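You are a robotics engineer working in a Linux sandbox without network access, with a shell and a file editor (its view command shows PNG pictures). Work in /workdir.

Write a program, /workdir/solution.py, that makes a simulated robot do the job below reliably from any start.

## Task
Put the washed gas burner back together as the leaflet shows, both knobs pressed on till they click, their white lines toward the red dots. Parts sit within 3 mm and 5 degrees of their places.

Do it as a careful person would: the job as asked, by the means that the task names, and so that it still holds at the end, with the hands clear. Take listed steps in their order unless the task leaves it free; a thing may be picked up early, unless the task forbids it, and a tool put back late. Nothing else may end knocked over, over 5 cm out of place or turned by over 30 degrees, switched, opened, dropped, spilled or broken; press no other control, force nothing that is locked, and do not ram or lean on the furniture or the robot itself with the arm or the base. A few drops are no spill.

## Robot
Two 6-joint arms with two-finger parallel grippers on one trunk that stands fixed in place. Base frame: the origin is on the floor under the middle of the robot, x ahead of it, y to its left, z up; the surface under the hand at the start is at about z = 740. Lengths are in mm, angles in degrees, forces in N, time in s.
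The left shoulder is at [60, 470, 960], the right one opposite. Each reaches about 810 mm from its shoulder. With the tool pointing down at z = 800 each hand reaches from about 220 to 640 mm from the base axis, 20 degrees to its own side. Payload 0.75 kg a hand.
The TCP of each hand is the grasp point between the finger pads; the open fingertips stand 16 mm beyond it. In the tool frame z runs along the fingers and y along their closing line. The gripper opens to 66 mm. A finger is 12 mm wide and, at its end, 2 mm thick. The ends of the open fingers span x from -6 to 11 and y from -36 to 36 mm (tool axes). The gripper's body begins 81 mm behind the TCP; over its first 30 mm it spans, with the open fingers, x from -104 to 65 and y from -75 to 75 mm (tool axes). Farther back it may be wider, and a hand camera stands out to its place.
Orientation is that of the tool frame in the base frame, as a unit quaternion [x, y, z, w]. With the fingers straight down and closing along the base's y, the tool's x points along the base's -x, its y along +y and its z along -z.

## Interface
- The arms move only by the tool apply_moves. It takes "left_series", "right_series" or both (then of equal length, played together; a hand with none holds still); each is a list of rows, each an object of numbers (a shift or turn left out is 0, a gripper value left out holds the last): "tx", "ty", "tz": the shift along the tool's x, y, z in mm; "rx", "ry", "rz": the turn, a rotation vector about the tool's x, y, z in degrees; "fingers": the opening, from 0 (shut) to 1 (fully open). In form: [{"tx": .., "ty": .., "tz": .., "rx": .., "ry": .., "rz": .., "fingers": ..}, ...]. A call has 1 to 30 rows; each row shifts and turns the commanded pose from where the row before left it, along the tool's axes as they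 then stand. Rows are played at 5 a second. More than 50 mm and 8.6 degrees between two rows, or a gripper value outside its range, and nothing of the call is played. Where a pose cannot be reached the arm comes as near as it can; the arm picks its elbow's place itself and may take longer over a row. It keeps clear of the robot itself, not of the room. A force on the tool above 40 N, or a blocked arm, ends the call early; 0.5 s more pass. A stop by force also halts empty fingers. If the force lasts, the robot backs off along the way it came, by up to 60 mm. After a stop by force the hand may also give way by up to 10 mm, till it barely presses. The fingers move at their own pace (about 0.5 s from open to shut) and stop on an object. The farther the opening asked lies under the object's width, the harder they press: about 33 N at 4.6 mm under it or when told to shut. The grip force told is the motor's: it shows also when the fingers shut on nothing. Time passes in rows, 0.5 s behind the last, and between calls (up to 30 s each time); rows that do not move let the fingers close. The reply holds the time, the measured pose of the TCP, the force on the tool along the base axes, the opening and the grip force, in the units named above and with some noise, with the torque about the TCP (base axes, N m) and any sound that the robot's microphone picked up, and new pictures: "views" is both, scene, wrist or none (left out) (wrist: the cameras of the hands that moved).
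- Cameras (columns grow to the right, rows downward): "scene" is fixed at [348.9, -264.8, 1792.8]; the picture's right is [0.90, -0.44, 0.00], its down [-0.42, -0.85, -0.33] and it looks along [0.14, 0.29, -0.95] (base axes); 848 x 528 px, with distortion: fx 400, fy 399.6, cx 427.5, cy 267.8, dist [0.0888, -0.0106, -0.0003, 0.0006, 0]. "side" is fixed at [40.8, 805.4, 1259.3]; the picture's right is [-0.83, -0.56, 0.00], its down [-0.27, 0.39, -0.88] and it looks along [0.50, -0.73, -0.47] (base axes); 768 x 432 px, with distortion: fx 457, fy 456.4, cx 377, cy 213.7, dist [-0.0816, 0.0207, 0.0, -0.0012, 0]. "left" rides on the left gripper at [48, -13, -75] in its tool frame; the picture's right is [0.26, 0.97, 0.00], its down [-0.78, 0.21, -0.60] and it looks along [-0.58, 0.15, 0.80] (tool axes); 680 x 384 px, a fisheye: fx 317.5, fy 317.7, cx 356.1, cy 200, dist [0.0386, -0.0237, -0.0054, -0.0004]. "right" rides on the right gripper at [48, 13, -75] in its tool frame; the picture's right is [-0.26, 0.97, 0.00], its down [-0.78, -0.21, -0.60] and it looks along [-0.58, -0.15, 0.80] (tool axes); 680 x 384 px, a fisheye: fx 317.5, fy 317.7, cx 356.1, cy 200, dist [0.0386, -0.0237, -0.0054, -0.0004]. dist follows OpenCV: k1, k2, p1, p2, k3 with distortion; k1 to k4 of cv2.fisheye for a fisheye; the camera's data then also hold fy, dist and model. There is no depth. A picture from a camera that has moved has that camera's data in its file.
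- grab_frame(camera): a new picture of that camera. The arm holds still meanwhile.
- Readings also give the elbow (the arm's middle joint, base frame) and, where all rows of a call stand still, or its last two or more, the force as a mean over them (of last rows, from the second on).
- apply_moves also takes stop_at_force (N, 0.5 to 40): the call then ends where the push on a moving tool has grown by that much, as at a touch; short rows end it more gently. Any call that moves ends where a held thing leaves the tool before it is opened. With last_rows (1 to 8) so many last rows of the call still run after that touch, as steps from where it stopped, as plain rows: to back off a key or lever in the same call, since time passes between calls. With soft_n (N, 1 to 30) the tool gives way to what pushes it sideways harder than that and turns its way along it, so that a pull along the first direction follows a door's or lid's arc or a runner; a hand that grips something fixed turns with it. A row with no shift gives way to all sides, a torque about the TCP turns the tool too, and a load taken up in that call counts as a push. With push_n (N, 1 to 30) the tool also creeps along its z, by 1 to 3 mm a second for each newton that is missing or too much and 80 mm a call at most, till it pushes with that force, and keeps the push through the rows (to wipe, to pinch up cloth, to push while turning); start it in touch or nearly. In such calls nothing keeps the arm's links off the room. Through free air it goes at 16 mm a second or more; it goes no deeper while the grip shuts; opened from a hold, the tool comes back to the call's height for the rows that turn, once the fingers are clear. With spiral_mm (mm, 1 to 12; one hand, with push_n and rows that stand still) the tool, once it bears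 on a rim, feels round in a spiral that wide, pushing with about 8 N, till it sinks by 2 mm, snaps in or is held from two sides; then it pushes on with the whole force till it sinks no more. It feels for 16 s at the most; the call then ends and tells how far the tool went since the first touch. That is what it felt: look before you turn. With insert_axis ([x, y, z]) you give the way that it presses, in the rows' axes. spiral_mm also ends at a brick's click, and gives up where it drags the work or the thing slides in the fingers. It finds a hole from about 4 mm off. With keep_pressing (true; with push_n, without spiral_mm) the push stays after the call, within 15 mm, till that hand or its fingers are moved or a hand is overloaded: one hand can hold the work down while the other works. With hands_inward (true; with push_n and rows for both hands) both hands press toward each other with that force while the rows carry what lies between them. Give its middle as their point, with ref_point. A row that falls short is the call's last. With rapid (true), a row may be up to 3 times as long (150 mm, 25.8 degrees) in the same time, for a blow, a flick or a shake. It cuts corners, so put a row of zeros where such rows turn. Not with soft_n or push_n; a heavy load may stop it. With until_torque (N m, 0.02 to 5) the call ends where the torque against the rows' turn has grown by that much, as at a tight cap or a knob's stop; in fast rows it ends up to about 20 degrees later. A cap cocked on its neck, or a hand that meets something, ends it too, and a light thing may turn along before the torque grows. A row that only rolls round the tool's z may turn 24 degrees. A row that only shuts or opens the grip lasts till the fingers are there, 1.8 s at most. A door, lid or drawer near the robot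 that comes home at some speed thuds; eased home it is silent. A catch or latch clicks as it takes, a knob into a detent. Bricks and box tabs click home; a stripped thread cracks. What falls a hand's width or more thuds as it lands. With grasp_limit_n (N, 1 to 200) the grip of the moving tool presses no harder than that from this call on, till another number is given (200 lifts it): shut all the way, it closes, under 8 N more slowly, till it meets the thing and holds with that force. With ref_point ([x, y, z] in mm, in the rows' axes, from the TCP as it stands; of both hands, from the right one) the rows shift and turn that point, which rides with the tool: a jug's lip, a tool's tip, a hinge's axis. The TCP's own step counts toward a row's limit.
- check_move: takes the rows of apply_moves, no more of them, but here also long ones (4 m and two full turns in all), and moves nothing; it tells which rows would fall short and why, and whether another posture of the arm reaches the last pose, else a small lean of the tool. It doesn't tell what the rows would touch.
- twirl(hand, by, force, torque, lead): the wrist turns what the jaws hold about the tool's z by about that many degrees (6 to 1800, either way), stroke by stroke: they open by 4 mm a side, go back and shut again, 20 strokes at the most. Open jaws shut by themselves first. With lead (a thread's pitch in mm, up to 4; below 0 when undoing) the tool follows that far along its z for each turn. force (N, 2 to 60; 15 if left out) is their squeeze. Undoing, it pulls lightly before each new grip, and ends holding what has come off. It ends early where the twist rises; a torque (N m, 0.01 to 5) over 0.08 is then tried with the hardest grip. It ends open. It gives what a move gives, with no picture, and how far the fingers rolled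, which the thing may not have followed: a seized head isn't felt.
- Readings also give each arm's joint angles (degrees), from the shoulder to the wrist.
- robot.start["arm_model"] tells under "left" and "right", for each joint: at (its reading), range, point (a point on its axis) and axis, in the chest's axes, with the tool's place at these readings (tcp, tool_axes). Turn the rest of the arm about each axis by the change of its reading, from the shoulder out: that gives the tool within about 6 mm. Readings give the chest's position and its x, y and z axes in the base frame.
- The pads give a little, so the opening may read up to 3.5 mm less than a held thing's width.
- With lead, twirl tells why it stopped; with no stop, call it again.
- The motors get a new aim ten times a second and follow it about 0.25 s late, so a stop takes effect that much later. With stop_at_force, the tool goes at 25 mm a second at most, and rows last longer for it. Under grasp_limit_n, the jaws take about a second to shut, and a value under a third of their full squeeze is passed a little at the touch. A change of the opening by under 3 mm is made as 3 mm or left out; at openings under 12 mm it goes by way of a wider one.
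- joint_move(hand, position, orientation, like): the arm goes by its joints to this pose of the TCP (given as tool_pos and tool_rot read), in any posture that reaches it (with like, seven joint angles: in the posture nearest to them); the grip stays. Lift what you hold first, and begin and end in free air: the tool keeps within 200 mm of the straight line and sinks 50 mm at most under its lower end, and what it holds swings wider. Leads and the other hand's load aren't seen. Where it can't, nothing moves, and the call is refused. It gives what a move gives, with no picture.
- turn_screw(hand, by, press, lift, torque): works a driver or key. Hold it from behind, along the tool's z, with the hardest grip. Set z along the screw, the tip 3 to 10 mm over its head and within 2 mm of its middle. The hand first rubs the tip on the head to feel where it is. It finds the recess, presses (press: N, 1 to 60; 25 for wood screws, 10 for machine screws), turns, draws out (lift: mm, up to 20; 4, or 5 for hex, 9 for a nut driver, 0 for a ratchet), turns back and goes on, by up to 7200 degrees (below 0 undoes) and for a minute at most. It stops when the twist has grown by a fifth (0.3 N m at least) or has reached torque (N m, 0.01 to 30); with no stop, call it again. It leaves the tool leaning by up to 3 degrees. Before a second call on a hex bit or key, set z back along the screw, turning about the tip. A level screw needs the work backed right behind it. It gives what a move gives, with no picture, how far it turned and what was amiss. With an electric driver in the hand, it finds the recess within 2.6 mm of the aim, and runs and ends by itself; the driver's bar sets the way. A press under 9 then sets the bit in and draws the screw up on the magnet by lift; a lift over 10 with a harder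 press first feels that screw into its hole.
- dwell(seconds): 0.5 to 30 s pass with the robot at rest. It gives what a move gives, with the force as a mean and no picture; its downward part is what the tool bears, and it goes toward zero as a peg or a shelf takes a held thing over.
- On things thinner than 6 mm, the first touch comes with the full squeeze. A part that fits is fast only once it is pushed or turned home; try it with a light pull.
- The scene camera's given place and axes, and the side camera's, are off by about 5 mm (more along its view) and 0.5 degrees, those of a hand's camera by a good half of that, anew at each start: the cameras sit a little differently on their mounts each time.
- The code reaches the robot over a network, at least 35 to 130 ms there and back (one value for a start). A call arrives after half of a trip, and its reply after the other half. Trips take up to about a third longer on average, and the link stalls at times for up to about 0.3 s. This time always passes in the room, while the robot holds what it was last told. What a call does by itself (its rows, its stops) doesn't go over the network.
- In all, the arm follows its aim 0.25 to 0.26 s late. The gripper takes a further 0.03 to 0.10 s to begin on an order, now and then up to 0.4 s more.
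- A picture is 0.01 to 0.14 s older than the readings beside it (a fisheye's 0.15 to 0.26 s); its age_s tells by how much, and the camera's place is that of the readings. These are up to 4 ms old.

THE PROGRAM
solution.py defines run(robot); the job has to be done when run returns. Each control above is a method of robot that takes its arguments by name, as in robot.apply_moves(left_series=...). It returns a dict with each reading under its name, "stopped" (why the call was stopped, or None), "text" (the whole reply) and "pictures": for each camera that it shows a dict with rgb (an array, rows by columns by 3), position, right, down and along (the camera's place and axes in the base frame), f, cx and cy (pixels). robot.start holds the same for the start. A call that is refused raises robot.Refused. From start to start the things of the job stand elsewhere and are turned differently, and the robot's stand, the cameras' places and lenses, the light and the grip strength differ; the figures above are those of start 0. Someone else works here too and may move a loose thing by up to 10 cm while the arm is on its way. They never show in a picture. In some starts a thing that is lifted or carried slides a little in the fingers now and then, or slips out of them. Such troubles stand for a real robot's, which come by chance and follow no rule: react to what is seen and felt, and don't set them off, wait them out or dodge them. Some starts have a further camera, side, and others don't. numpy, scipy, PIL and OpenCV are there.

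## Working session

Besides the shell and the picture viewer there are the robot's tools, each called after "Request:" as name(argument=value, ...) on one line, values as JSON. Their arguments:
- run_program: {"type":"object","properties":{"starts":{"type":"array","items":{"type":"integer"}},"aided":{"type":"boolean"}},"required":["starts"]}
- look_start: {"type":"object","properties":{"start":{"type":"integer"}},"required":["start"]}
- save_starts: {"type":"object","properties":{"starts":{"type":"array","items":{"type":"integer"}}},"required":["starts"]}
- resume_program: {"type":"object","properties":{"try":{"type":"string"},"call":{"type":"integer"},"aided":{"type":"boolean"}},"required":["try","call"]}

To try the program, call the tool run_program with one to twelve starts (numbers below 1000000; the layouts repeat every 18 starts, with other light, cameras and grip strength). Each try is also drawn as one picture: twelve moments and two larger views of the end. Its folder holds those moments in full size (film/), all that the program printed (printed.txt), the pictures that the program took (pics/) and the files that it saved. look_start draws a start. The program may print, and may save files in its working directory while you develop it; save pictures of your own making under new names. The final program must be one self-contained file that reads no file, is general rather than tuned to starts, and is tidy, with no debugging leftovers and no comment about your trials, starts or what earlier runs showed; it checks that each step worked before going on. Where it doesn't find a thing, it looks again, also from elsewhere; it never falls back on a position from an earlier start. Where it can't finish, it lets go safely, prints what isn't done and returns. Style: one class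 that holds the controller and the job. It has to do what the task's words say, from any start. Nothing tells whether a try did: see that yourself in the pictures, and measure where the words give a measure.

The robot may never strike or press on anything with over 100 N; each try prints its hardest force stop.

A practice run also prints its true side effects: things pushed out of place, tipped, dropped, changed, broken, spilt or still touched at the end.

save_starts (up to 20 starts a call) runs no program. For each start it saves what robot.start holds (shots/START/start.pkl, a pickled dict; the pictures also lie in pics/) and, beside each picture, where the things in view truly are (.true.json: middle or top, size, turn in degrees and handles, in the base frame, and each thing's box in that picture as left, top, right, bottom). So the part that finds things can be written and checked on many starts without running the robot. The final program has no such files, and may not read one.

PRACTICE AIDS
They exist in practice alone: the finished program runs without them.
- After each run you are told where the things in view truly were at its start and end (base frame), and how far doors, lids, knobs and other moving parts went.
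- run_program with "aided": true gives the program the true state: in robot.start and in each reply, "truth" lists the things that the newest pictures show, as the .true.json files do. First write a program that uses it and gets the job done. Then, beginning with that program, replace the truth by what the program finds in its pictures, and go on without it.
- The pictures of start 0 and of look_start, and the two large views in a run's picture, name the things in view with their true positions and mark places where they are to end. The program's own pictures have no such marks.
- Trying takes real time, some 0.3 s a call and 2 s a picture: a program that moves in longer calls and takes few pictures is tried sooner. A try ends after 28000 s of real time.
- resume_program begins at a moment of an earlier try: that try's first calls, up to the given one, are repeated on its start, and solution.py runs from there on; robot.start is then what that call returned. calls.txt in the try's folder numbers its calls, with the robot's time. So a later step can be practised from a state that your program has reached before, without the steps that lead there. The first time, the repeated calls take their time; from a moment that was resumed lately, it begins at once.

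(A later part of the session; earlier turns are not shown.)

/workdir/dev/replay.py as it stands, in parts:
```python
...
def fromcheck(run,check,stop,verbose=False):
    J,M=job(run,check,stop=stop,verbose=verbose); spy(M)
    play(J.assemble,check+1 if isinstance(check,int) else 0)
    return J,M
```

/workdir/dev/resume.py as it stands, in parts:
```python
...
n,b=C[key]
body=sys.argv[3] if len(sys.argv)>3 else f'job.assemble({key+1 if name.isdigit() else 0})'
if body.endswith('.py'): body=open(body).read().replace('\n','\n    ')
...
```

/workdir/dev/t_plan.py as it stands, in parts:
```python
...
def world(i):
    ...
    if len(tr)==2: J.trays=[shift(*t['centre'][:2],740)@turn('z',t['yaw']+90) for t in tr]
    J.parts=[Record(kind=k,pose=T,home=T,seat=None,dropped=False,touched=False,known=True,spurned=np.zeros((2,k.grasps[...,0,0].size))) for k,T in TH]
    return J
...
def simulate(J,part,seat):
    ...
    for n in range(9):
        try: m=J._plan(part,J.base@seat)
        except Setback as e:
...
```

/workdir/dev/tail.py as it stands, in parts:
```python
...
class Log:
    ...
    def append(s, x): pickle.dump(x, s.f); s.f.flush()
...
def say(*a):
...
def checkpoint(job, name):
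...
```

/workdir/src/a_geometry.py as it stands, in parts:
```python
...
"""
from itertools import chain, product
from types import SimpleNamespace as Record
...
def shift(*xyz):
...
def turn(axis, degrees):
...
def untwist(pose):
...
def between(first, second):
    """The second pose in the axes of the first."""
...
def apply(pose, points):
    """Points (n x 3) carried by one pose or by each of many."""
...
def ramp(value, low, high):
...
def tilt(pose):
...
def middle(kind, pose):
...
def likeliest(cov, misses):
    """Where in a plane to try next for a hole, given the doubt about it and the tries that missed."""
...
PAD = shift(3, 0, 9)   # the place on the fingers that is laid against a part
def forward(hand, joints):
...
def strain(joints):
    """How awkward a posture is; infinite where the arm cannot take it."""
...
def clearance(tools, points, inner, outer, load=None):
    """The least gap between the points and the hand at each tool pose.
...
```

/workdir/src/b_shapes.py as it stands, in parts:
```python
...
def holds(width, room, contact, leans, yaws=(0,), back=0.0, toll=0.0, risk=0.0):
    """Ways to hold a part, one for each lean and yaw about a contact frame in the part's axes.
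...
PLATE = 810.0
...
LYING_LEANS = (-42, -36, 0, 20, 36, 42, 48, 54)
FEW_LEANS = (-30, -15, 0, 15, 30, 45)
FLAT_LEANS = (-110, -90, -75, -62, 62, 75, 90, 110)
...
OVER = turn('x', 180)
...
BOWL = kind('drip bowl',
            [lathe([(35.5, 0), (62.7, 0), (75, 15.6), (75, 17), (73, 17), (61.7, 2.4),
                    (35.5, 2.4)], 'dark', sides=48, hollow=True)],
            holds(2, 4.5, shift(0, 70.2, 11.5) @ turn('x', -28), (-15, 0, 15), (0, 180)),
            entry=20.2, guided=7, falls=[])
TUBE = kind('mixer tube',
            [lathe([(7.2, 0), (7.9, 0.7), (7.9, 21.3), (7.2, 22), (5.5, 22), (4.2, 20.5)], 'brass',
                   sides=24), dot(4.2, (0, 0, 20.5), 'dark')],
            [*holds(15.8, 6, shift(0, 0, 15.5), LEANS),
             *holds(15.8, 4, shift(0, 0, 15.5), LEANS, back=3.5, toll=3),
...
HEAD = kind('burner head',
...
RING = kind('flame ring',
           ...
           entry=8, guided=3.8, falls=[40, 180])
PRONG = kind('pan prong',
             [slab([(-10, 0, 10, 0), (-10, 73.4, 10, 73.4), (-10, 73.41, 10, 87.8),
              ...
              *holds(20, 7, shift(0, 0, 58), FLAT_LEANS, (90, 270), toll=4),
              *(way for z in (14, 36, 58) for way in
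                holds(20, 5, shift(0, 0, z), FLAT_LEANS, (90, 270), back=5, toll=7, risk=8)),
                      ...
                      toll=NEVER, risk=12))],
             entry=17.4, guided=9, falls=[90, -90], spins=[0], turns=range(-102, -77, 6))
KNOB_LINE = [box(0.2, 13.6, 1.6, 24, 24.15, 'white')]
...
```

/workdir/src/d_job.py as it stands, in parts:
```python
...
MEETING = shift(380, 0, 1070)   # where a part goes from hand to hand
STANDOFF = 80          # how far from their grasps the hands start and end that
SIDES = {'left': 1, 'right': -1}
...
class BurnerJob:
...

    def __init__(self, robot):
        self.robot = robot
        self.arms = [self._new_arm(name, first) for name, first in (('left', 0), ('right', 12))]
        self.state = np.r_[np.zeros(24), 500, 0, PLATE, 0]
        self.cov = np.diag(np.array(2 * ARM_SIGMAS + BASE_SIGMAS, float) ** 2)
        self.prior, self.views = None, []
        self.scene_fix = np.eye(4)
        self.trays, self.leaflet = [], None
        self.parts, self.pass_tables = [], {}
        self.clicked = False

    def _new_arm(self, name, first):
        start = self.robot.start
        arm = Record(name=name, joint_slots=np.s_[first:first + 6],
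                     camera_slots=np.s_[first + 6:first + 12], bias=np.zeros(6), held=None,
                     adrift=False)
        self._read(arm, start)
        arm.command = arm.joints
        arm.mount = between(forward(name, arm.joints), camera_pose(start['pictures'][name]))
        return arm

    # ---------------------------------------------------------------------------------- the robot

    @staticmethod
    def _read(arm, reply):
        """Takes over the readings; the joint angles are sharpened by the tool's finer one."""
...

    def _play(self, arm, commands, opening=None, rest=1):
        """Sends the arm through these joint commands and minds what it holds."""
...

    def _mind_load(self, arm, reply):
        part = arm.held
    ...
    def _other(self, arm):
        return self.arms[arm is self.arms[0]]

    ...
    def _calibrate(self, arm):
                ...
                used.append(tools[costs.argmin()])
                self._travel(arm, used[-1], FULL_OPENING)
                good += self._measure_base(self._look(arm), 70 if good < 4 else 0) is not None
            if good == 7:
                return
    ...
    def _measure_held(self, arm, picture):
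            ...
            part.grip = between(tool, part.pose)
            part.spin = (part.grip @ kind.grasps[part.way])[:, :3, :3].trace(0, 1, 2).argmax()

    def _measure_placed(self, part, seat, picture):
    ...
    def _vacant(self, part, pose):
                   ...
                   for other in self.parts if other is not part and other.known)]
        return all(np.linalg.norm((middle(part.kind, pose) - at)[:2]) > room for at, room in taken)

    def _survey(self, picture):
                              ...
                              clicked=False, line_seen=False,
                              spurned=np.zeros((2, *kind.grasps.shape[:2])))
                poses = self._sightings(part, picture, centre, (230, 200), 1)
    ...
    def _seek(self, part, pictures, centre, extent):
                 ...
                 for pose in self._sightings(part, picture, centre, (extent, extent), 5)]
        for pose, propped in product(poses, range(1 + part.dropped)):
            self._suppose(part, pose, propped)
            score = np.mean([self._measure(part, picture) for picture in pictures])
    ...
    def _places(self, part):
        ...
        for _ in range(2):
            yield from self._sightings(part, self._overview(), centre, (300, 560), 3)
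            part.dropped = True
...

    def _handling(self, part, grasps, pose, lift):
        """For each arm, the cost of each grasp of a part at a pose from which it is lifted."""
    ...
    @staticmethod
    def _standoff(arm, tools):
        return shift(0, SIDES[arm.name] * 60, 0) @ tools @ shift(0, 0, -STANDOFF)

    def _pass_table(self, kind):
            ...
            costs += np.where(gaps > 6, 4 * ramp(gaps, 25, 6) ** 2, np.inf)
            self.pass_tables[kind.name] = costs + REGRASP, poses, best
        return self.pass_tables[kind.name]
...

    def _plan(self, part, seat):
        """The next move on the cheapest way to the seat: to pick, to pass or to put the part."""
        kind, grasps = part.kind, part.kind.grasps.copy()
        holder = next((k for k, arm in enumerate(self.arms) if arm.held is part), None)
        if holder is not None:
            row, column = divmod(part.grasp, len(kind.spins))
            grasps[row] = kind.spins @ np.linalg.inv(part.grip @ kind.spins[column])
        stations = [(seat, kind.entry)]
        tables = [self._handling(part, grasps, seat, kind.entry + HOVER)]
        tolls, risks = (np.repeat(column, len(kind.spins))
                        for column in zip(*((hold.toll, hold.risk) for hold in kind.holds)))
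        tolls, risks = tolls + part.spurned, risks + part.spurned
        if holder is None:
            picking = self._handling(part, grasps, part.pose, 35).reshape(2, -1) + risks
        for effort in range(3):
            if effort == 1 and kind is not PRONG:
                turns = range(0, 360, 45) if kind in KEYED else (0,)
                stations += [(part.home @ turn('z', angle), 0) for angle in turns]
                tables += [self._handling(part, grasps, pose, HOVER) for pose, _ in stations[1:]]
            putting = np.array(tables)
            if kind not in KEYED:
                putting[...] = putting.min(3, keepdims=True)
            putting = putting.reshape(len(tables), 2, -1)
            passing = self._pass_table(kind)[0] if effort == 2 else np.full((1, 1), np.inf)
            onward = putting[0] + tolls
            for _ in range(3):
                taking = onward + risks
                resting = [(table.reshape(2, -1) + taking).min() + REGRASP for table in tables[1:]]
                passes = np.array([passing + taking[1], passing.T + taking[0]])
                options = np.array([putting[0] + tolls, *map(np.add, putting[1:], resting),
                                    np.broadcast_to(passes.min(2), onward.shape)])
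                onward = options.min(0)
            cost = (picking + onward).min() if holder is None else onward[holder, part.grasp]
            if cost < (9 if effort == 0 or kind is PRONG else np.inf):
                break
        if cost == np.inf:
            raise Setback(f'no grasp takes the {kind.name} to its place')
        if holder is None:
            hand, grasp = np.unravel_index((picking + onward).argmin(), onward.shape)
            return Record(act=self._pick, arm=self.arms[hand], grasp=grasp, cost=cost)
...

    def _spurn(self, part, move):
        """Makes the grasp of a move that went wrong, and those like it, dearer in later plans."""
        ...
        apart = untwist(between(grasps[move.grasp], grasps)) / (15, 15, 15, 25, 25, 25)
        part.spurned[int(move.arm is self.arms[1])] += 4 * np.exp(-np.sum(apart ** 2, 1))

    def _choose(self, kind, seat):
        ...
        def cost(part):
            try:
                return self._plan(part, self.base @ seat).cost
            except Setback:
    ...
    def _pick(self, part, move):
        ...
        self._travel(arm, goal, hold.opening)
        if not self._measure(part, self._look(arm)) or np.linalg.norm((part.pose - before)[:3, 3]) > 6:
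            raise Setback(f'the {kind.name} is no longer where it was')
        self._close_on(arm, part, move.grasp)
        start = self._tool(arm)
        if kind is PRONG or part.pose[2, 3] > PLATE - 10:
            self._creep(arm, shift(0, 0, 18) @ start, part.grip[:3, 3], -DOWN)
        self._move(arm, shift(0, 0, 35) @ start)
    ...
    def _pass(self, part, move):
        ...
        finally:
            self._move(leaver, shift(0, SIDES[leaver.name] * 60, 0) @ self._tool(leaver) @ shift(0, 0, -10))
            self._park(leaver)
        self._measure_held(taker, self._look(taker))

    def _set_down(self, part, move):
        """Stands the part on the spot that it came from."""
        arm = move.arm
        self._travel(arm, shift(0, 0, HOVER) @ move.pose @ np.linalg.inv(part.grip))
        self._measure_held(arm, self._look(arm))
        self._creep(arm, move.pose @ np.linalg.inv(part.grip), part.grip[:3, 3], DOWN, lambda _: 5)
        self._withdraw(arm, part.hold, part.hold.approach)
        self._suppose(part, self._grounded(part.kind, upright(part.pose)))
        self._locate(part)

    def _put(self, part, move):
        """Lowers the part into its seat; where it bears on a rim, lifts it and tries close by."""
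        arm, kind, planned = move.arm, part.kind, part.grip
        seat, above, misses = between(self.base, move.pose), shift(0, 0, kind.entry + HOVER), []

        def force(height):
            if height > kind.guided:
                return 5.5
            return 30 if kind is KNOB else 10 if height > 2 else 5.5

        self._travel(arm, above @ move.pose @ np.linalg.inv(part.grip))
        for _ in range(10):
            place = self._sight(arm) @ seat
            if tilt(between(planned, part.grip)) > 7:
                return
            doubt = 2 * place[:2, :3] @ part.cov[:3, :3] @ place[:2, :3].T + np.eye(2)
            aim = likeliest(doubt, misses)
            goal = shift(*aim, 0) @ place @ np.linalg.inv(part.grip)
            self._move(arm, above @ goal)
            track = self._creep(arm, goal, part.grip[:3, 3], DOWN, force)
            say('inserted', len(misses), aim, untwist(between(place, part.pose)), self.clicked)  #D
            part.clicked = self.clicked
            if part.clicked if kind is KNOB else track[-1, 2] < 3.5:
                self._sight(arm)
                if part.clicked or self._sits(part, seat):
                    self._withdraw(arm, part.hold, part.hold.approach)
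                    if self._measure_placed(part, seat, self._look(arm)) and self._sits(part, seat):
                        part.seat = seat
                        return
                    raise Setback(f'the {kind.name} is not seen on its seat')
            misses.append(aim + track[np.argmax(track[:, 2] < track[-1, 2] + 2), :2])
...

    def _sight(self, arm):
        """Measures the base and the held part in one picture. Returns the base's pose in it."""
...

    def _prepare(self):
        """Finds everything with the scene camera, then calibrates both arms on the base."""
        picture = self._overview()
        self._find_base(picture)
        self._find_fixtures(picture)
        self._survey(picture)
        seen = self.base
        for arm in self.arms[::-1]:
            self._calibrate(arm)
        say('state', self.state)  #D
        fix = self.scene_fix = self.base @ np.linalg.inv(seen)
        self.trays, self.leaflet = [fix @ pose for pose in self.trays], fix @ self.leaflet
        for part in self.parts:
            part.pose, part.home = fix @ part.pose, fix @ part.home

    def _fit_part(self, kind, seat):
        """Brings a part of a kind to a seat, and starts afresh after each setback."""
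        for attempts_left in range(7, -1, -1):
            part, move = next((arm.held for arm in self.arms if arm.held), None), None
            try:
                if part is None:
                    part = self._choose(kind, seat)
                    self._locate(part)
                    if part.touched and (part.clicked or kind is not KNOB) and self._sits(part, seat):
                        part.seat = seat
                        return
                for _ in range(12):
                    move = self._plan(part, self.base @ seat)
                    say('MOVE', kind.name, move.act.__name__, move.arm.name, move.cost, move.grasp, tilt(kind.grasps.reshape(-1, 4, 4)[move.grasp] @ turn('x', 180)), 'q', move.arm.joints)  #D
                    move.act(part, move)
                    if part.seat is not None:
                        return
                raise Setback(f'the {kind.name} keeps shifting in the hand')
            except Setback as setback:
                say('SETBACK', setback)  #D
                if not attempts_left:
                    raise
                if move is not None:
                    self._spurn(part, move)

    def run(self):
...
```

```bash
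cd /workdir; python - <<'E'
p='src/d_job.py'; s=open(p).read()
def rep(a,b,n=1):
    global s
    assert s.count(a)==n,(a,s.count(a)); s=s.replace(a,b)
def block(start,end,new):
    global s
    a=s.index(start); b=s.index(end,a) if end else len(s); s=s[:a]+new+s[b:]

# rename the local "chain" in _play
a=s.index('    def _play'); b=s.index('    def _mind_load')
s=s[:a]+s[a:b].replace('chain','path')+s[b:]

block("    def __init__(self, robot):","    # ---------------------------------------------------------------------------------- the robot",'''    def __init__(self, robot):
        self.robot = robot
        self.arms = [self._new_arm(index, name) for index, name in enumerate(SIDES)]
        self.pass_tables, self.clicked, self.done = {}, False, 0
        self._forget()

    def _new_arm(self, index, name):
        start, first = self.robot.start, 12 * index
        arm = Record(index=index, name=name, joint_slots=np.s_[first:first + 6],
                     camera_slots=np.s_[first + 6:first + 12], bias=np.zeros(6), held=None,
                     adrift=False)
        self._read(arm, start)
        arm.command = arm.joints
        arm.mount = between(forward(name, arm.joints), camera_pose(start['pictures'][name]))
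        return arm

    def _forget(self):
        """Starts over with no calibration and nothing found."""
        self.state = np.r_[np.zeros(24), 500, 0, PLATE, 0]
        self.cov = np.diag(np.array(2 * ARM_SIGMAS + BASE_SIGMAS, float) ** 2)
        self.prior, self.views, self.scene_fix = None, [], np.eye(4)
        self.trays, self.leaflet, self.parts = [], None, []

''')
rep("return self.arms[arm is self.arms[0]]","return self.arms[1 - arm.index]\n\n    def _holder(self, part):\n        return next((arm for arm in self.arms if arm.held is part), None)")
rep("""            part.spin = (part.grip @ kind.grasps[part.way])[:, :3, :3].trace(0, 1, 2).argmax()
""","""            row = part.grasp // len(kind.spins)
            likeness = (part.grip @ kind.grasps[row])[:, :3, :3].trace(0, 1, 2)
            part.grasp = row * len(kind.spins) + likeness.argmax()
""")
rep("spurned=np.zeros((2, *kind.grasps.shape[:2])))","spurned=np.zeros((2, kind.grasps.size // 16)))")
rep("""                self._travel(arm, used[-1], FULL_OPENING)
                good += self._measure_base(self._look(arm), 70 if good < 4 else 0) is not None
""","""                with suppress(Setback):
                    self._travel(arm, used[-1], FULL_OPENING)
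                    good += self._measure_base(self._look(arm), 70 if good < 4 else 0) is not None
""")
rep("""        return all(np.linalg.norm((middle(part.kind, pose) - at)[:2]) > room for at, room in taken)
""","""        spot = middle(part.kind, pose)
        return (abs(spot[1] - self.state[25]) < WORK_WIDTH
                and all(np.linalg.norm((spot - at)[:2]) > room for at, room in taken))
""")
rep("centre, (300, 560), 3)","centre, (300, WORK_WIDTH), 3)")
rep("STANDOFF = 80 ","WORK_WIDTH = 560       # things farther than this to the base's side are someone else's\nSTANDOFF = 80 ")
rep("""        for pose, propped in product(poses, range(1 + part.dropped)):
""","""        for pose, propped in product(poses + [part.pose] * part.dropped, range(1 + part.dropped)):
""")
block("    def _handling(","    @staticmethod\n    def _standoff",'''    def _handling(self, part, grasps, pose, lift, graze=0):
        """For each arm, the cost of each grasp of a part at a pose from which it is lifted.

        At a high cost the hand may graze its surroundings so deeply.
        """
        kind, points = part.kind, self._obstacles(part, pose)
        points = points[np.linalg.norm(points - pose[:3, 3], axis=1) < 280]
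        tools = pose @ grasps
        backs = shift([[(0, 0, -hold.approach)] for hold in kind.holds])
        stages = np.array([tools, tools @ backs, shift(0, 0, lift) @ tools])
        costs = np.array([strain(self._joints(arm, stages)).max(0) for arm in self.arms])
        costs += (tilt(tools @ OVER) / 50) ** 2
        for row, hold in enumerate(kind.holds):
            headroom = self._headroom(tools[row], hold.opening) + 3
            costs[:, row, headroom < 0.5] = np.inf
            which = costs[:, row].min(0) < np.inf
            if which.any():
                gaps = np.min([clearance(stage[row, which], points, hold.width, hold.opening)
                               for stage in stages] + [headroom[which]], 0)
                crowding = 4 * ramp(gaps, 16, 2.5) ** 2 + 10 * np.maximum(2.5 - gaps, 0)
                costs[:, row, which] += np.where(gaps > 0.5 - graze, crowding, np.inf)
        return costs

    def _station(self, part, pose, lift=HOVER):
        """What it costs each arm with each grasp to bring a part to a pose, and to take it again.

        A round part may arrive at any spin, so a held one gets the spin that suits its hand.
        """
        kind, grasps, arm = part.kind, part.kind.grasps.copy(), self._holder(part)
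        if arm:
            row, column = divmod(part.grasp, len(kind.spins))
            grasps[row] = kind.spins @ np.linalg.inv(part.grip @ kind.spins[column])
        taking = putting = self._handling(part, grasps, pose, lift)
        if kind not in KEYED:
            putting = np.broadcast_to(taking.min(2, keepdims=True), taking.shape)
            if arm:
                pose = pose @ kind.spins[taking[arm.index, row].argmin()] @ kind.spins[column].T
        return Record(pose=pose, taking=taking.reshape(2, -1), putting=putting.reshape(2, -1))

    def _rests(self, part):
        """The stations at which a part can be set down, on the emptiest spot of each tray."""
        kind, around = part.kind, cKDTree(self._obstacles(part)[:, :2])
        grid = np.array(list(product(range(-120, 121, 15), range(-90, 91, 15), [0])))
        stances = [] if kind is PRONG else list(turn('z', range(0, 360 if kind is KNOB else 1, 45)))
        if kind in (TUBE, PRONG):
            stances += [stance for fallen in kind.fallen for stance in fallen[::2]]
        poses = [part.home] if kind is PRONG else []
        for tray in self.trays:
            gaps = around.query(apply(tray, grid)[:, :2])[0] - (kind.high - kind.low).max() / 2
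            best = np.argmax(np.minimum(gaps, 55) - np.linalg.norm(grid, axis=1) / 8)
            if gaps[best] > 5:
                spot = tray @ shift(grid[best])
                poses += [self._grounded(kind, spot @ stance) for stance in stances]
        return [self._station(part, pose) for pose in poses]

''')
block("    def _plan(","    def _spurn(",'''    def _plan(self, part, seat):
        """The next move on the cheapest way to a seat: to pick, put, pass or set down the part."""
        kind, arm = part.kind, self._holder(part)
        tolls, risks = (np.repeat(column, len(kind.spins)) + part.spurned
                        for column in zip(*((hold.toll, hold.risk) for hold in kind.holds)))
        if not arm:
            picking = self._handling(part, kind.grasps, part.pose, 35, 3).reshape(2, -1) + risks
        goal = self._station(part, self.base @ seat, kind.entry + HOVER)
        rests, passing = [], np.full((1, 1), np.inf)
        for effort, bearable in enumerate((9, 9 if kind is PRONG else 35, np.inf)):
            if effort == 1 and kind is not PRONG:
                rests = self._rests(part)
            if effort == 2:
                passing = self._pass_table(kind).costs
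            onward = goal.putting + tolls
            for _ in range(4 if rests else 3):
                taking = onward + risks
                passes = np.array([passing + taking[1], passing.T + taking[0]])
                options = np.array(np.broadcast_arrays(
                    goal.putting + tolls, passes.min(2) + REGRASP,
                    *(rest.putting + (rest.taking + taking).min() + REGRASP for rest in rests)))
                onward = options.min(0)
            cost = onward[arm.index, part.grasp] if arm else (picking + onward).min()
            if cost < bearable:
                break
        else:
            raise Setback(f'no grasp takes the {kind.name} to its place')
        if not arm:
            hand, grasp = np.unravel_index((picking + onward).argmin(), onward.shape)
            return Record(act=self._pick, arm=self.arms[hand], grasp=grasp, cost=cost)
        choice = options[:, arm.index, part.grasp].argmin()
        if choice == 1:
            grasp, table = passes[arm.index, part.grasp].argmin(), self._pass_table(kind)
            pose = table.poses[table.best[(part.grasp, grasp)[::SIDES[arm.name]]]]
            return Record(act=self._pass, arm=self._other(arm), grasp=grasp, pose=pose, cost=cost)
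        act, station = (self._set_down, rests[choice - 2]) if choice else (self._put, goal)
        return Record(act=act, arm=arm, grasp=part.grasp, pose=station.pose, cost=cost)

''')
rep("self.pass_tables[kind.name] = costs + REGRASP, poses, best","self.pass_tables[kind.name] = Record(costs=costs, poses=poses, best=best)")
rep("part.spurned[int(move.arm is self.arms[1])]","part.spurned[move.arm.index]")
rep("return self._plan(part, self.base @ seat).cost","return self._plan(part, seat).cost")
rep("""        if not self._measure(part, self._look(arm)) or np.linalg.norm((part.pose - before)[:3, 3]) > 6:
""","""        shown = self._measure(part, self._look(arm))
        if not shown or np.linalg.norm((part.pose - before)[:3, 3]) > 6:
""")
rep("""        if kind is PRONG or part.pose[2, 3] > PLATE - 10:
""","""        if tilt(part.pose) < 20 and (kind is PRONG or part.pose[2, 3] > PLATE - 10):
""")
rep("""            self._move(leaver, shift(0, SIDES[leaver.name] * 60, 0) @ self._tool(leaver) @ shift(0, 0, -10))
""","""            self._move(leaver, self._standoff(leaver, self._tool(leaver), 10))
""")
rep("""    def _standoff(arm, tools):
        return shift(0, SIDES[arm.name] * 60, 0) @ tools @ shift(0, 0, -STANDOFF)""","""    def _standoff(arm, tools, back=STANDOFF):
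        return shift(0, SIDES[arm.name] * 60, 0) @ tools @ shift(0, 0, -back)""")
block("    def _set_down(","    def _sight(",'''    def _set_down(self, part, move):
        arm = move.arm
        self._travel(arm, shift(0, 0, HOVER) @ move.pose @ np.linalg.inv(part.grip))
        self._measure_held(arm, self._look(arm))
        goal = shift(DOWN) @ move.pose @ np.linalg.inv(part.grip)
        self._creep(arm, goal, part.grip[:3, 3], DOWN, lambda ahead: 5)
        self._withdraw(arm, part.hold, part.hold.approach)
        self._suppose(part, move.pose)
        self._locate(part)

    def _put(self, part, move):
        """Lowers the part into its seat; where it bears on a rim, lifts it and tries close by."""
        arm, kind, planned = move.arm, part.kind, part.grip
        seat, hover, misses = between(self.base, move.pose), kind.entry + HOVER, []

        def force(ahead):
            guided = 4 < ahead < kind.guided - kind.release
            return 5.5 if not guided else 30 if kind is KNOB else 10

        self._travel(arm, shift(0, 0, hover) @ move.pose @ np.linalg.inv(part.grip))
        for _ in range(10):
            place = self._sight(arm) @ seat
            if np.linalg.norm(untwist(between(planned, part.grip))[3:]) > 7:
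                return
            if kind is KNOB and not part.line_seen:
                raise Setback('the white line of the knob is not seen')
            doubt = 2 * place[:2, :3] @ part.cov[:3, :3] @ place[:2, :3].T + np.eye(2)
            aim = likeliest(doubt * (1 + 0.3 * len(misses)), misses)
            goal = shift(*aim, 0) @ place @ np.linalg.inv(part.grip)
            self._move(arm, shift(0, 0, hover) @ goal)
            track = self._creep(arm, shift(0, 0, kind.release) @ goal, part.grip[:3, 3], DOWN, force)
            height, part.clicked = track[-1, 2] + kind.release, self.clicked
            say('inserted', len(misses), aim, untwist(between(place, part.pose)), self.clicked)  #D
            if part.clicked if kind is KNOB else height < kind.guided:
                self._sight(arm)
                if kind is KNOB or self._sits(part, seat, kind.guided):
                    self._withdraw(arm, part.hold, part.hold.approach)
                    if self._confirm(part, seat, self._look(arm)):
                        return
                    raise Setback(f'the {kind.name} is not seen on its seat')
            misses.append(aim + track[np.argmax(track[:, 2] < track[-1, 2] + 2), :2])
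            self._move(arm, shift(0, 0, hover - height) @ self._tool(arm))
        raise Setback(f'the {kind.name} does not go in')

''')
block("    def _prepare(",None,'''    def _prepare(self):
        """Finds everything with the scene camera, then calibrates both arms on the base."""
        self._forget()
        picture = self._overview()
        self._find_base(picture)
        self._find_fixtures(picture)
        self._survey(picture)
        seen = self.base
        for arm in self.arms[::-1]:
            self._calibrate(arm)
        say('state', self.state)  #D
        fix = self.scene_fix = self.base @ np.linalg.inv(seen)
        self.trays, self.leaflet = [fix @ pose for pose in self.trays], fix @ self.leaflet
        for part in self.parts:
            part.pose, part.home = fix @ part.pose, fix @ part.home
        checkpoint(self, 'prepared')  #D

    def _fit_part(self, kind, seat):
        """Brings a part of a kind to a seat, and starts afresh after each setback."""
        for attempts_left in range(9, -1, -1):
            part, move = next((arm.held for arm in self.arms if arm.held), None), None
            try:
                if part is None:
                    part = self._choose(kind, seat)
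                    self._locate(part)
                    if part.touched and self._sits(part, seat, kind.guided):
                        self._confirm(part, seat)
                for _ in range(14):
                    if part.seat is not None:
                        return
                    move = self._plan(part, seat)
                    say('MOVE', kind.name, move.act.__name__, move.arm.name, move.cost, move.grasp, tilt(kind.grasps.reshape(-1, 4, 4)[move.grasp] @ turn('x', 180)), 'q', move.arm.joints)  #D
                    move.act(part, move)
                raise Setback(f'the {kind.name} keeps shifting in the hand')
            except Setback as setback:
                say('SETBACK', setback)  #D
                if not attempts_left:
                    raise
                if move is not None:
                    self._spurn(part, move)

    def _assemble(self):
        """Fits the parts in their order, then makes sure that the loose ones on top still sit."""
        for kind, seat in STEPS[self.done:]:
            self._fit_part(kind, seat)
            self.done += 1
            checkpoint(self, self.done - 1)  #D
        for part in self.parts:
            if part.kind in (CAP, PRONG):
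                seat, part.seat = part.seat, None
                if not self._confirm(part, seat):
                    self._fit_part(part.kind, seat)

    def _clear_away(self):
        """Sets down whatever is still held, and takes the hands away."""
        for arm in self.arms:
            part = arm.held
            with suppress(Setback):
                if part:
                    rest = min(self._rests(part), key=lambda at: at.putting[arm.index, part.grasp])
                    self._set_down(part, Record(arm=arm, pose=rest.pose))
        for arm in 2 * self.arms:
            with suppress(Setback):
                self._park(arm)

    def run(self):
        try:
            try:
                self._prepare()
            except Setback:
                self._prepare()
            self._assemble()
            print('The burner is assembled.')
        except Setback as setback:
            left = [part.kind.name for part in self.parts if part.seat is None]
            print(f'Stopped because {setback}. Not fitted: {", ".join(left) or "any part"}.')
        self._clear_away()
''')
open(p,'w').write(s)
p='src/a_geometry.py'; s=open(p).read()
rep("from itertools import chain","from contextlib import suppress\nfrom itertools import chain")
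open(p,'w').write(s)
E
sed -i "s/job.assemble({key+1 if name.isdigit() else 0})/job._assemble(); job._clear_away()/" dev/resume.py
sed -i "s/play(J.assemble,check+1 if isinstance(check,int) else 0)/play(J._assemble)/" dev/replay.py
sed -i "s/m=J._plan(part,J.base@seat)/m=J._plan(part,seat)/; s/dropped=False,touched=False,known=True,/dropped=False,touched=False,known=True,clicked=False,line_seen=True,/" dev/t_plan.py
cd dev; time python t_plan.py
```

```text
0 15s bo(4.9)L28 tu(3.7)L28 tu(7.2)L28 he(1.9)L35 ri(6.9)R42 cr(5.8)R48 ca(6.4)R48 pr(6.1)R50e40 pr(1.3)R28f42 pr(17.3)R35f81^>L75e40^ pr(15.2)R38e40^>L120f10>R50e40 kn(1.4)L10 kn(2.5)L0
1 9s bo(4.9)L28 tu(3.1)L10 tu(6.6)L10 he(1.2)L10 ri(5.6)R42 cr(5.4)R48 ca(6.7)R48 pr(4.8)R44e40 pr(0.9)R20f42 pr(15.9)R10f81>L75e40^ pr(14.0)R28f62>L120f10>R50e40 kn(0.9)L0 kn(1.3)L0
2 9s bo(7.0)L28 tu(8.3)L48 tu(12.9)L42 he(4.5)L48 ri(3.1)R28 cr(3.7)R35 ca(4.3)R28 pr(5.3)R38e40^ pr(0.5)R10f42 pr(26.0)R38e40^>L120f10>R42f85>L56e40^ pr(15.4)R38e40^>L120f10>R44e40 kn(3.5)L35 kn(5.1)L10
3 8s bo(5.0)L28 tu(4.0)L28 tu(3.7)L28 he(1.8)L35 ri(3.7)R20 cr(3.7)R28 ca(7.5)R35 pr(5.4)R38e40^ pr(0.4)R10f42 pr(20.0)R0f85>L75f62>R150f10>L44e40 pr(12.1)R10f62>L120f10>R38e40^ kn(3.3)L10 kn(1.1)L0
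4 10s bo(4.9)L28 tu(2.8)L10 tu(3.2)L10 he(1.1)L10 ri(5.7)R48 cr(6.0)R48 ca(9.7)R54 pr(6.0)R50e40 pr(1.3)R28f42 pr(20.3)R28f62>L75f85^>R150f10^>L10f42^ pr(15.8)R38e40^>L120f10>R56e40 kn(0.9)L0 kn(0.9)L0
5 8s bo(5.0)L28 tu(3.9)L28 tu(3.7)L28 he(2.0)L35 ri(3.8)R35 cr(3.8)R35 ca(6.5)R28 pr(5.0)R38e40^ pr(0.4)R10f42 pr(20.5)R20f62>L90f85>R150f10>L44e40 pr(13.2)R28f62>L120f10>R44e40 kn(2.4)L20 kn(0.9)L0
6 8s bo(5.0)L28 tu(4.6)L35 tu(5.4)L28 he(2.5)L42 ri(3.1)R20 cr(3.5)R20 ca(3.8)R20 pr(6.0)R38e40^ pr(0.1)R0f42 pr(15.0)R35f81 pr(12.1)R10f62>L120f10>R38e40^ kn(3.0)L20 kn(1.1)L0
7 10s bo(5.0)L28 tu(2.8)L10 tu(2.7)L10 he(1.1)L10 ri(5.0)R42 cr(7.0)R48 ca(6.1)R48 pr(5.8)R50e40 pr(1.2)R20f42 pr(19.2)R20f62>L90f85^>R150f10^>L10f42^ pr(14.2)R35f81^>L75e40^ kn(0.9)L0 kn(0.9)L0
8 9s bo(4.9)L28 tu(3.2)L20 tu(4.0)L35 he(1.7)L35 ri(4.2)R35 cr(4.3)R35 ca(4.6)R42 pr(6.1)R44e40 pr(0.6)R10f42 pr(16.7)R20f85^>L62e40^ pr(12.6)R20f62>L120f10>R50e40 kn(1.1)L0 kn(0.9)L0
9 9s bo(4.9)L28 tu(4.4)L35 tu(7.4)L28 he(2.1)L35 ri(2.5)R0 cr(2.9)R10 ca(3.2)R10 pr(3.5)R20f42^ pr(0.1)R0f42 pr(11.9)R35f81 pr(3.4)R10f42^ kn(3.5)L35 kn(1.1)L0
10 9s bo(4.9)L28 tu(4.2)L28 tu(4.5)L35 he(1.9)L35 ri(2.9)R20 cr(3.7)R10 ca(3.8)R20 pr(6.6)R38e40^ pr(0.1)R0f42 pr(14.3)R35f81 pr(12.1)R10f62>L120f10>R38e40^ kn(2.4)L20 kn(0.9)L0
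11 6s bo(5.0)L28 tu(4.4)L35 tu(4.0)L28 he(2.6)L35 ri(7.7)R54 cr(7.7)R54 ca(8.2)R54 pr(7.8)R56e40 pr(1.5)R35f42 pr(18.4)R35f81^>L75e40^ pr(16.5)R38e40^>L120f10>R56e40 kn(2.8)L20 kn(2.7)L0
12 9s bo(4.9)L28 tu(3.0)L10 tu(3.1)L20 he(1.1)L10 ri(4.4)L35 cr(5.4)R48 ca(5.5)R48 pr(5.0)R44e40 pr(1.0)R20f42 pr(16.2)R10f81^>L75e40^ pr(14.4)R28f62>L120f10>R56e40 kn(0.9)L0 kn(1.4)L10
13 7s bo(4.9)L28 tu(4.5)L35 tu(4.5)L20 he(1.9)L35 ri(2.9)R20 cr(3.5)R20 ca(3.9)R20 pr(6.1)R38e40^ pr(0.1)R0f42 pr(15.4)R35f81 pr(12.3)R10f62>L120f10>R38e40^ kn(3.4)L28 kn(1.1)L0
14 9s bo(5.0)L28 tu(2.8)L0 tu(5.4)L10 he(0.4)L0 ri(4.4)L35 cr(5.5)R48 ca(5.7)R48 pr(4.8)R44e40 pr(1.1)R20f42 pr(17.7)R20f62>L180f10>R90f85^>L20f42 pr(14.1)R35f81>L75e40^ kn(0.9)L0 kn(0.9)L0
15 8s bo(4.9)L28 tu(2.9)L20 tu(2.9)L10 he(1.2)L10 ri(4.0)R35 cr(4.1)R35 ca(8.3)R35 pr(5.4)R44e40 pr(0.4)R10f42 pr(19.9)R0f85>L90f62>R150f10^>L10f42^ pr(12.3)R20f62>L120f10>R44e40 kn(1.2)L0 kn(1.2)L0
16 8s bo(4.9)L28 tu(2.9)L10 tu(5.9)L10 he(1.2)L10 ri(4.4)R35 cr(4.2)R35 ca(5.0)R28 pr(5.4)R38e40^ pr(0.4)R10f42 pr(11.3)R42f85>L42f42 pr(12.3)R20f62>L120f10>R44e40 kn(1.1)L0 kn(1.2)L0
17 7s bo(4.9)L28 tu(4.5)L35 tu(4.3)L35 he(2.1)L35 ri(3.0)R20 cr(3.5)R28 ca(9.0)R10 pr(5.7)R38e40^ pr(0.1)R0f42 pr(20.1)R0f85>L75f62>R150f10>L44e40 pr(13.1)R10f62>L120f10>R38e40^ kn(3.2)L35 kn(1.1)L0
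real	2m47.247s
user	2m43.387s
sys	0m3.285s
```

```bash
cd /workdir/dev; cat > t_fall.py <<'E'
from t_plan import *
import sys
rng=np.random.default_rng(int(sys.argv[2]) if len(sys.argv)>2 else 0)
K=dict(BOWL=BOWL,TUBE=TUBE,HEAD=HEAD,RING=RING,CROWN=CROWN,CAP=CAP,PRONG=PRONG,KNOB=KNOB)
def gname(k,g):
    h=k.holds[g//len(k.spins)]; c=(h.tool@PAD)[:3,3]
    return '%d/%d/%d'%(round(float(tilt(h.tool@turn('x',180)))),h.width,c[2])
import t_plan; t_plan.gname=gname
tables={}
for name in sys.argv[1].split(','):
  name,n=name.split(':'); k=K[name]
  for rep in range(int(n)):
    i=rng.integers(18); J=world(i); J.pass_tables=tables
    steps=[j for j,(kk,_) in enumerate(STEPS) if kk is k]; step=rng.choice(steps)
    for kk,seat in STEPS[:step]:
        L=[p for p in J.parts if p.kind is kk and p.seat is None]
        if L:
            p=min(L,key=lambda p:p.pose[0,3]); p.seat=seat; p.pose=J.base@seat
    L=[p for p in J.parts if p.kind is k and p.seat is None]
    if not L: continue
    p=min(L,key=lambda p:p.pose[0,3]); O=cKDTree(J._obstacles(p))
    f=rng.integers(len(k.fallen)) if k is not TUBE else int(rng.random()<0.25)
    for _ in range(300):
        T=shift(*middle(k,p.pose)[:2]+rng.normal(0,45,2),0)@turn('z',rng.uniform(0,360))@k.fallen[f][0]
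        T=J._grounded(k,T)
        if O.query(apply(T,k.skin.data))[0].min()>3.5 and J._floor(middle(k,T)[None])[0]==744: break
    else: continue
    gap=O.query(apply(T,k.skin.data))[0].min()
    p.pose=T; p.touched=True; t=time.time()
    out=simulate(J,p,STEPS[step][1])
    print(i,name,step,'tilt %.0f'%tilt(T),'at',middle(k,T)[:2].round(),'axis %.0f'%np.degrees(np.arctan2(T[1,2],T[0,2])),'gap %.0f'%gap,out,'%.0fs'%(time.time()-t),flush=True)
E
(timeout 550 python t_fall.py TUBE:24 > /tmp/f1.txt 2>&1 &) ; timeout 550 python t_fall.py PRONG:24,KNOB:8,CAP:8,CROWN:4,RING:3,HEAD:4; cat /tmp/f1.txt
```

```text
15 PRONG 9 tilt 90 at [553. -99.] axis 69 gap 4 FAIL 6s
4 PRONG 7 tilt 90 at [ 450. -145.] axis -116 gap 27 (21.2)R90/20/58>L150/8/10>R44/20/40 0s
7 PRONG 8 tilt 90 at [ 466. -183.] axis -161 gap 24 (16.9)R90/20/14>L20/8/42 0s
17 PRONG 7 tilt 90 at [ 447. -302.] axis -6 gap 4 (21.4)R90/20/58>L120/8/10>R38/20/40 0s
3 PRONG 9 tilt 90 at [ 472. -335.] axis -139 gap 18 (19.6)R75/20/15>L44/20/40 0s
0 PRONG 7 tilt 90 at [ 470. -179.] axis -171 gap 21 (21.4)R90/20/58>L150/8/10>R50/20/40 0s
0 PRONG 8 tilt 90 at [ 511. -228.] axis -156 gap 25 (18.4)R90/20/58>L120/8/10>R28/8/42 0s
4 PRONG 7 tilt 90 at [ 540. -167.] axis 112 gap 10 (24.4)R75/20/59>L150/8/10>R44/20/40 0s
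12 PRONG 9 tilt 90 at [ 507. -172.] axis -94 gap 9 (24.7)R75/20/59>L62/20/33 0s
3 PRONG 9 tilt 90 at [ 510. -346.] axis 90 gap 5 (22.0)R110/20/12>L44/20/40 0s
7 PRONG 9 tilt 90 at [ 413. -210.] axis -179 gap 54 (15.5)R90/20/14>L10/8/42 0s
15 PRONG 10 tilt 90 at [ 515. -218.] axis -170 gap 15 (17.1)R90/20/14>L0/8/42 1s
2 PRONG 10 tilt 90 at [ 598. -308.] axis 160 gap 13 (16.8)R90/20/14>L28/8/42 0s
11 PRONG 8 tilt 90 at [ 635. -143.] axis -41 gap 11 FAIL 0s
1 PRONG 10 tilt 90 at [ 602. -195.] axis -63 gap 4 FAIL 0s
10 PRONG 9 tilt 90 at [ 395. -388.] axis -74 gap 53 (18.8)R90/20/14>L44/20/40 0s
17 PRONG 9 tilt 90 at [ 569. -302.] axis 85 gap 6 FAIL 0s
10 PRONG 7 tilt 90 at [ 434. -441.] axis 68 gap 15 (20.7)R90/20/58>L120/8/10>R38/20/40 0s
3 PRONG 10 tilt 90 at [ 455. -284.] axis -81 gap 12 (14.4)R90/20/14>L10/8/42 0s
9 PRONG 10 tilt 90 at [ 553. -332.] axis 77 gap 4 (20.8)R90/14/84>L35/8/42 1s
12 PRONG 9 tilt 90 at [ 596. -312.] axis -119 gap 4 (37.5)R90/14/84>L90/20/40>R150/8/10>L38/20/40 1s
10 PRONG 8 tilt 90 at [ 494. -287.] axis 16 gap 6 (18.5)R90/20/14>L38/20/40 0s
9 PRONG 9 tilt 90 at [ 455. -370.] axis 147 gap 13 (24.9)R90/20/14>L48/8/62>R120/8/10>L44/20/40 0s
6 PRONG 9 tilt 90 at [ 532. -242.] axis -179 gap 4 (22.4)R90/20/14>L44/20/40 0s
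2 KNOB 12 tilt 180 at [484. 314.] axis -45 gap 23 (8.1)L180/38/2>R20/30/17 27s
11 KNOB 11 tilt 180 at [506. 415.] axis -25 gap 39 (8.0)L180/38/2>R20/30/17 2s
5 KNOB 12 tilt 103 at [509. 305.] axis 16 gap 95 (8.7)L110/38/2>R20/30/17 2s
0 KNOB 11 tilt 103 at [366. 445.] axis 150 gap 14 (9.6)L120/38/2>R10/30/17 2s
5 KNOB 12 tilt 180 at [414. 362.] axis 138 gap 39 (8.2)L180/38/2>R20/30/17 2s
5 KNOB 12 tilt 103 at [452. 361.] axis -14 gap 36 (8.7)L110/38/2>R20/30/17 2s
6 KNOB 12 tilt 180 at [417. 323.] axis -132 gap 43 (8.1)L180/38/2>R10/30/17 2s
8 KNOB 12 tilt 180 at [443. 456.] axis -161 gap 9 (9.7)L180/38/2>R35/30/17 2s
6 CAP 6 tilt 180 at [ 374. -347.] axis -81 gap 61 (9.4)R180/22/-2>L48/44/13 10s
13 CAP 6 tilt 180 at [ 470. -340.] axis 167 gap 24 (9.5)R165/22/-2>L48/44/13 0s
17 CAP 6 tilt 180 at [ 412. -295.] axis 118 gap 62 (9.5)R180/22/-2>L48/44/13 0s
4 CAP 6 tilt 180 at [ 401. -266.] axis -59 gap 37 (8.7)R180/22/-2>L28/44/13 0s
0 CAP 6 tilt 40 at [ 387. -287.] axis 108 gap 4 (7.5)R48/44/13 0s
7 CAP 6 tilt 180 at [ 383. -243.] axis -175 gap 43 (8.8)R165/22/-2>L28/44/13 1s
6 CAP 6 tilt 180 at [ 395. -390.] axis 15 gap 45 (9.4)R180/22/-2>L48/44/13 0s
17 CAP 6 tilt 180 at [ 458. -237.] axis 17 gap 15 (9.6)R165/22/-2>L42/44/12 0s
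10 CROWN 5 tilt 90 at [ 317. -393.] axis 129 gap 4 (7.8)R50/38/20 0s
7 CROWN 5 tilt 90 at [ 433. -248.] axis -157 gap 33 (9.4)R54/38/20 0s
3 CROWN 5 tilt 90 at [ 413. -347.] axis 68 gap 47 (21.7)R48/38/20 0s
4 CROWN 5 tilt 90 at [ 482. -251.] axis -32 gap 49 (9.2)R110/38/9>L10/38/20 26s
6 RING 4 tilt 180 at [ 429. -261.] axis 155 gap 14 (8.4)R180/17/1>L35/17/13 28s
5 RING 4 tilt 180 at [ 421. -282.] axis -52 gap 32 (8.0)R180/17/1>L35/17/13 1s
16 RING 4 tilt 180 at [ 432. -188.] axis 136 gap 10 (7.5)R165/17/1>L0/17/13 1s
15 HEAD 3 tilt 64 at [392. 395.] axis -73 gap 5 (1.4)L35/24/49 0s
1 HEAD 3 tilt 64 at [349. 330.] axis -46 gap 18 (1.6)L42/24/49 0s
17 HEAD 3 tilt 64 at [334. 253.] axis -153 gap 11 (2.2)L50/24/49 0s
10 HEAD 3 tilt 64 at [354. 183.] axis -122 gap 22 (1.6)L42/24/49 0s
15 TUBE 2 tilt 90 at [597. 310.] axis -161 gap 5 (9.8)L54/15/17 2s
2 TUBE 2 tilt 90 at [651. 339.] axis -84 gap 10 (17.0)L90/15/11_L54/15/17 2s
1 TUBE 2 tilt 90 at [562. 345.] axis -9 gap 38 (13.4)L110/15/9_L54/15/17 3s
2 TUBE 1 tilt 90 at [607. 316.] axis -159 gap 31 (9.1)L54/15/17 1s
1 TUBE 2 tilt 90 at [520. 406.] axis -38 gap 79 (13.0)L90/15/11_L54/15/17 3s
14 TUBE 1 tilt 90 at [349. 305.] axis 60 gap 22 (14.2)L90/15/11_L54/15/17 3s
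15 TUBE 2 tilt 180 at [570. 362.] axis 151 gap 37 (16.0)L126/15/4_L50/15/17 3s
0 TUBE 2 tilt 180 at [571. 457.] axis 112 gap 19 (18.5)L126/15/4_L50/15/17 4s
12 TUBE 2 tilt 180 at [507. 440.] axis -179 gap 54 (16.3)L138/15/3_L54/15/17 4s
14 TUBE 1 tilt 90 at [334. 310.] axis 11 gap 30 (16.5)L90/22/11_L54/15/17 3s
17 TUBE 1 tilt 90 at [351. 282.] axis 28 gap 24 (8.3)L54/15/17 0s
10 TUBE 1 tilt 90 at [461. 296.] axis -110 gap 49 (8.4)L54/15/17 0s
6 TUBE 1 tilt 90 at [348. 272.] axis -132 gap 24 (15.8)L126/15/4_L50/15/17 3s
3 TUBE 2 tilt 90 at [488. 400.] axis -86 gap 11 (8.4)L54/15/17 0s
2 TUBE 2 tilt 90 at [648. 317.] axis -63 gap 31 (15.9)L110/15/9_L50/15/17 3s
11 TUBE 1 tilt 90 at [491. 436.] axis -117 gap 26 (12.8)L90/15/11_L54/15/17 2s
1 TUBE 1 tilt 90 at [322. 424.] axis 168 gap 22 (12.7)L90/15/11_L54/15/17 3s
7 TUBE 2 tilt 90 at [521. 452.] axis 180 gap 77 (12.6)L90/15/11_L54/15/17 3s
7 TUBE 2 tilt 90 at [520. 522.] axis -20 gap 4 (21.0)L90/22/11_L54/15/17 3s
6 TUBE 2 tilt 180 at [499. 349.] axis 159 gap 25 (16.1)L126/15/4_L50/15/17 3s
7 TUBE 2 tilt 90 at [510. 444.] axis -59 gap 71 (8.5)L54/15/17 0s
15 TUBE 1 tilt 90 at [403. 334.] axis -56 gap 22 (18.6)L90/22/11_L50/15/17 3s
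2 TUBE 1 tilt 90 at [690. 282.] axis 117 gap 16 (10.7)L48/15/17 1s
12 TUBE 2 tilt 90 at [568. 374.] axis 99 gap 29 (8.6)L50/15/17 0s
```

```bash
cd /workdir; python - <<'E'
p='src/b_shapes.py'; s=open(p).read()
a=s.index("              *(way for z in (14, 36, 58)"); b=s.index("             entry=17.4")
s=s[:a]+'''              *(way for side, (width, x, z, yaw) in product((90, -90), PRONG_NECKS)
                for way in holds(width, 5, shift(x, 0, z) @ turn('x', side) @ shift(0, 0, 5.3),
                                 FEW_LEANS, (yaw, yaw + 180), toll=9, risk=8))],
'''+s[b:]
s=s.replace("PRONG = kind('pan prong',","PRONG_NECKS = [(20, 0, 12, 90), (20, 0, 35, 90), (20, 0, 58, 90), (14, -32, 84, 0)]\nPRONG = kind('pan prong',")
s=s.replace("FEW_LEANS = (-30, -15, 0, 15, 30, 45)","FEW_LEANS = (-35, -20, 0, 15, 30, 45)")
open(p,'w').write(s)
E
cd dev; (timeout 550 python t_fall.py PRONG:60 1 > /tmp/f1.txt 2>&1 &) ; timeout 550 python t_fall.py PRONG:24; sleep 20; grep -c . /tmp/f1.txt; grep FAIL /tmp/f1.txt
```

```text
15 PRONG 9 tilt 90 at [553. -99.] axis 69 gap 4 FAIL 9s
4 PRONG 7 tilt 90 at [ 450. -145.] axis -116 gap 27 (21.0)R90/14/84>L150/8/10>R44/20/40 0s
7 PRONG 8 tilt 90 at [ 466. -183.] axis -161 gap 24 (15.9)R75/20/12>L20/8/42 1s
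17 PRONG 7 tilt 90 at [ 447. -302.] axis -6 gap 4 (21.0)R105/20/58>L180/8/10>R38/20/40 1s
3 PRONG 9 tilt 90 at [ 472. -335.] axis -139 gap 18 (18.8)R75/20/12>L38/20/40 0s
0 PRONG 7 tilt 90 at [ 470. -179.] axis -171 gap 21 (21.2)R90/14/84>L120/8/10>R50/20/40 0s
0 PRONG 8 tilt 90 at [ 511. -228.] axis -156 gap 25 (18.4)R90/20/58>L120/8/10>R28/8/42 0s
4 PRONG 7 tilt 90 at [ 540. -167.] axis 112 gap 10 (22.2)R90/14/84>L150/8/10>R44/20/40 0s
12 PRONG 9 tilt 90 at [ 507. -172.] axis -94 gap 9 (21.9)R90/14/84>L56/20/40 1s
3 PRONG 9 tilt 90 at [ 510. -346.] axis 90 gap 5 (20.8)R110/20/12>L44/20/40 0s
7 PRONG 9 tilt 90 at [ 413. -210.] axis -179 gap 54 (15.4)R90/20/12>L10/8/42 0s
15 PRONG 10 tilt 90 at [ 515. -218.] axis -170 gap 15 (16.9)R90/20/12>L0/8/42 1s
2 PRONG 10 tilt 90 at [ 598. -308.] axis 160 gap 13 (15.7)R90/14/84>L35/8/42 0s
11 PRONG 8 tilt 90 at [ 635. -143.] axis -41 gap 11 FAIL 0s
1 PRONG 10 tilt 90 at [ 602. -195.] axis -63 gap 4 FAIL 0s
10 PRONG 9 tilt 90 at [ 395. -388.] axis -74 gap 53 (18.2)R90/20/12>L44/20/40 0s
17 PRONG 9 tilt 90 at [ 569. -302.] axis 85 gap 6 (71.0)R70/20/12>L44/20/40 0s
10 PRONG 7 tilt 90 at [ 434. -441.] axis 68 gap 15 (20.6)R90/20/58>L120/8/10>R38/20/40 0s
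3 PRONG 10 tilt 90 at [ 455. -284.] axis -81 gap 12 (14.0)R90/20/12>L10/8/42 1s
9 PRONG 10 tilt 90 at [ 553. -332.] axis 77 gap 4 (16.7)R90/14/84>L35/8/42 1s
12 PRONG 9 tilt 90 at [ 596. -312.] axis -119 gap 4 (32.8)R90/14/84>L75/8/42>R180/8/10>L38/20/40 1s
10 PRONG 8 tilt 90 at [ 494. -287.] axis 16 gap 6 (17.5)R105/20/12>L38/20/40 1s
9 PRONG 9 tilt 90 at [ 455. -370.] axis 147 gap 13 (20.4)R120/20/12>L44/20/40 0s
6 PRONG 9 tilt 90 at [ 532. -242.] axis -179 gap 4 (20.0)R90/14/84>L44/20/40 0s
47
12 PRONG 8 tilt 90 at [465. -60.] axis 138 gap 4 FAIL 0s
0 PRONG 10 tilt 90 at [ 683. -296.] axis 114 gap 4 FAIL 0s
3 PRONG 10 tilt 90 at [ 607. -171.] axis 30 gap 4 FAIL 0s
16 PRONG 9 tilt 90 at [ 609. -315.] axis 103 gap 4 FAIL 0s
5 PRONG 9 tilt 90 at [ 656. -178.] axis 19 gap 4 FAIL 0s
8 PRONG 9 tilt 90 at [ 618. -249.] axis -45 gap 4 FAIL 0s
13 PRONG 8 tilt 90 at [ 620. -385.] axis 47 gap 4 FAIL 0s
4 PRONG 10 tilt 90 at [ 657. -208.] axis 43 gap 4 FAIL 0s
```

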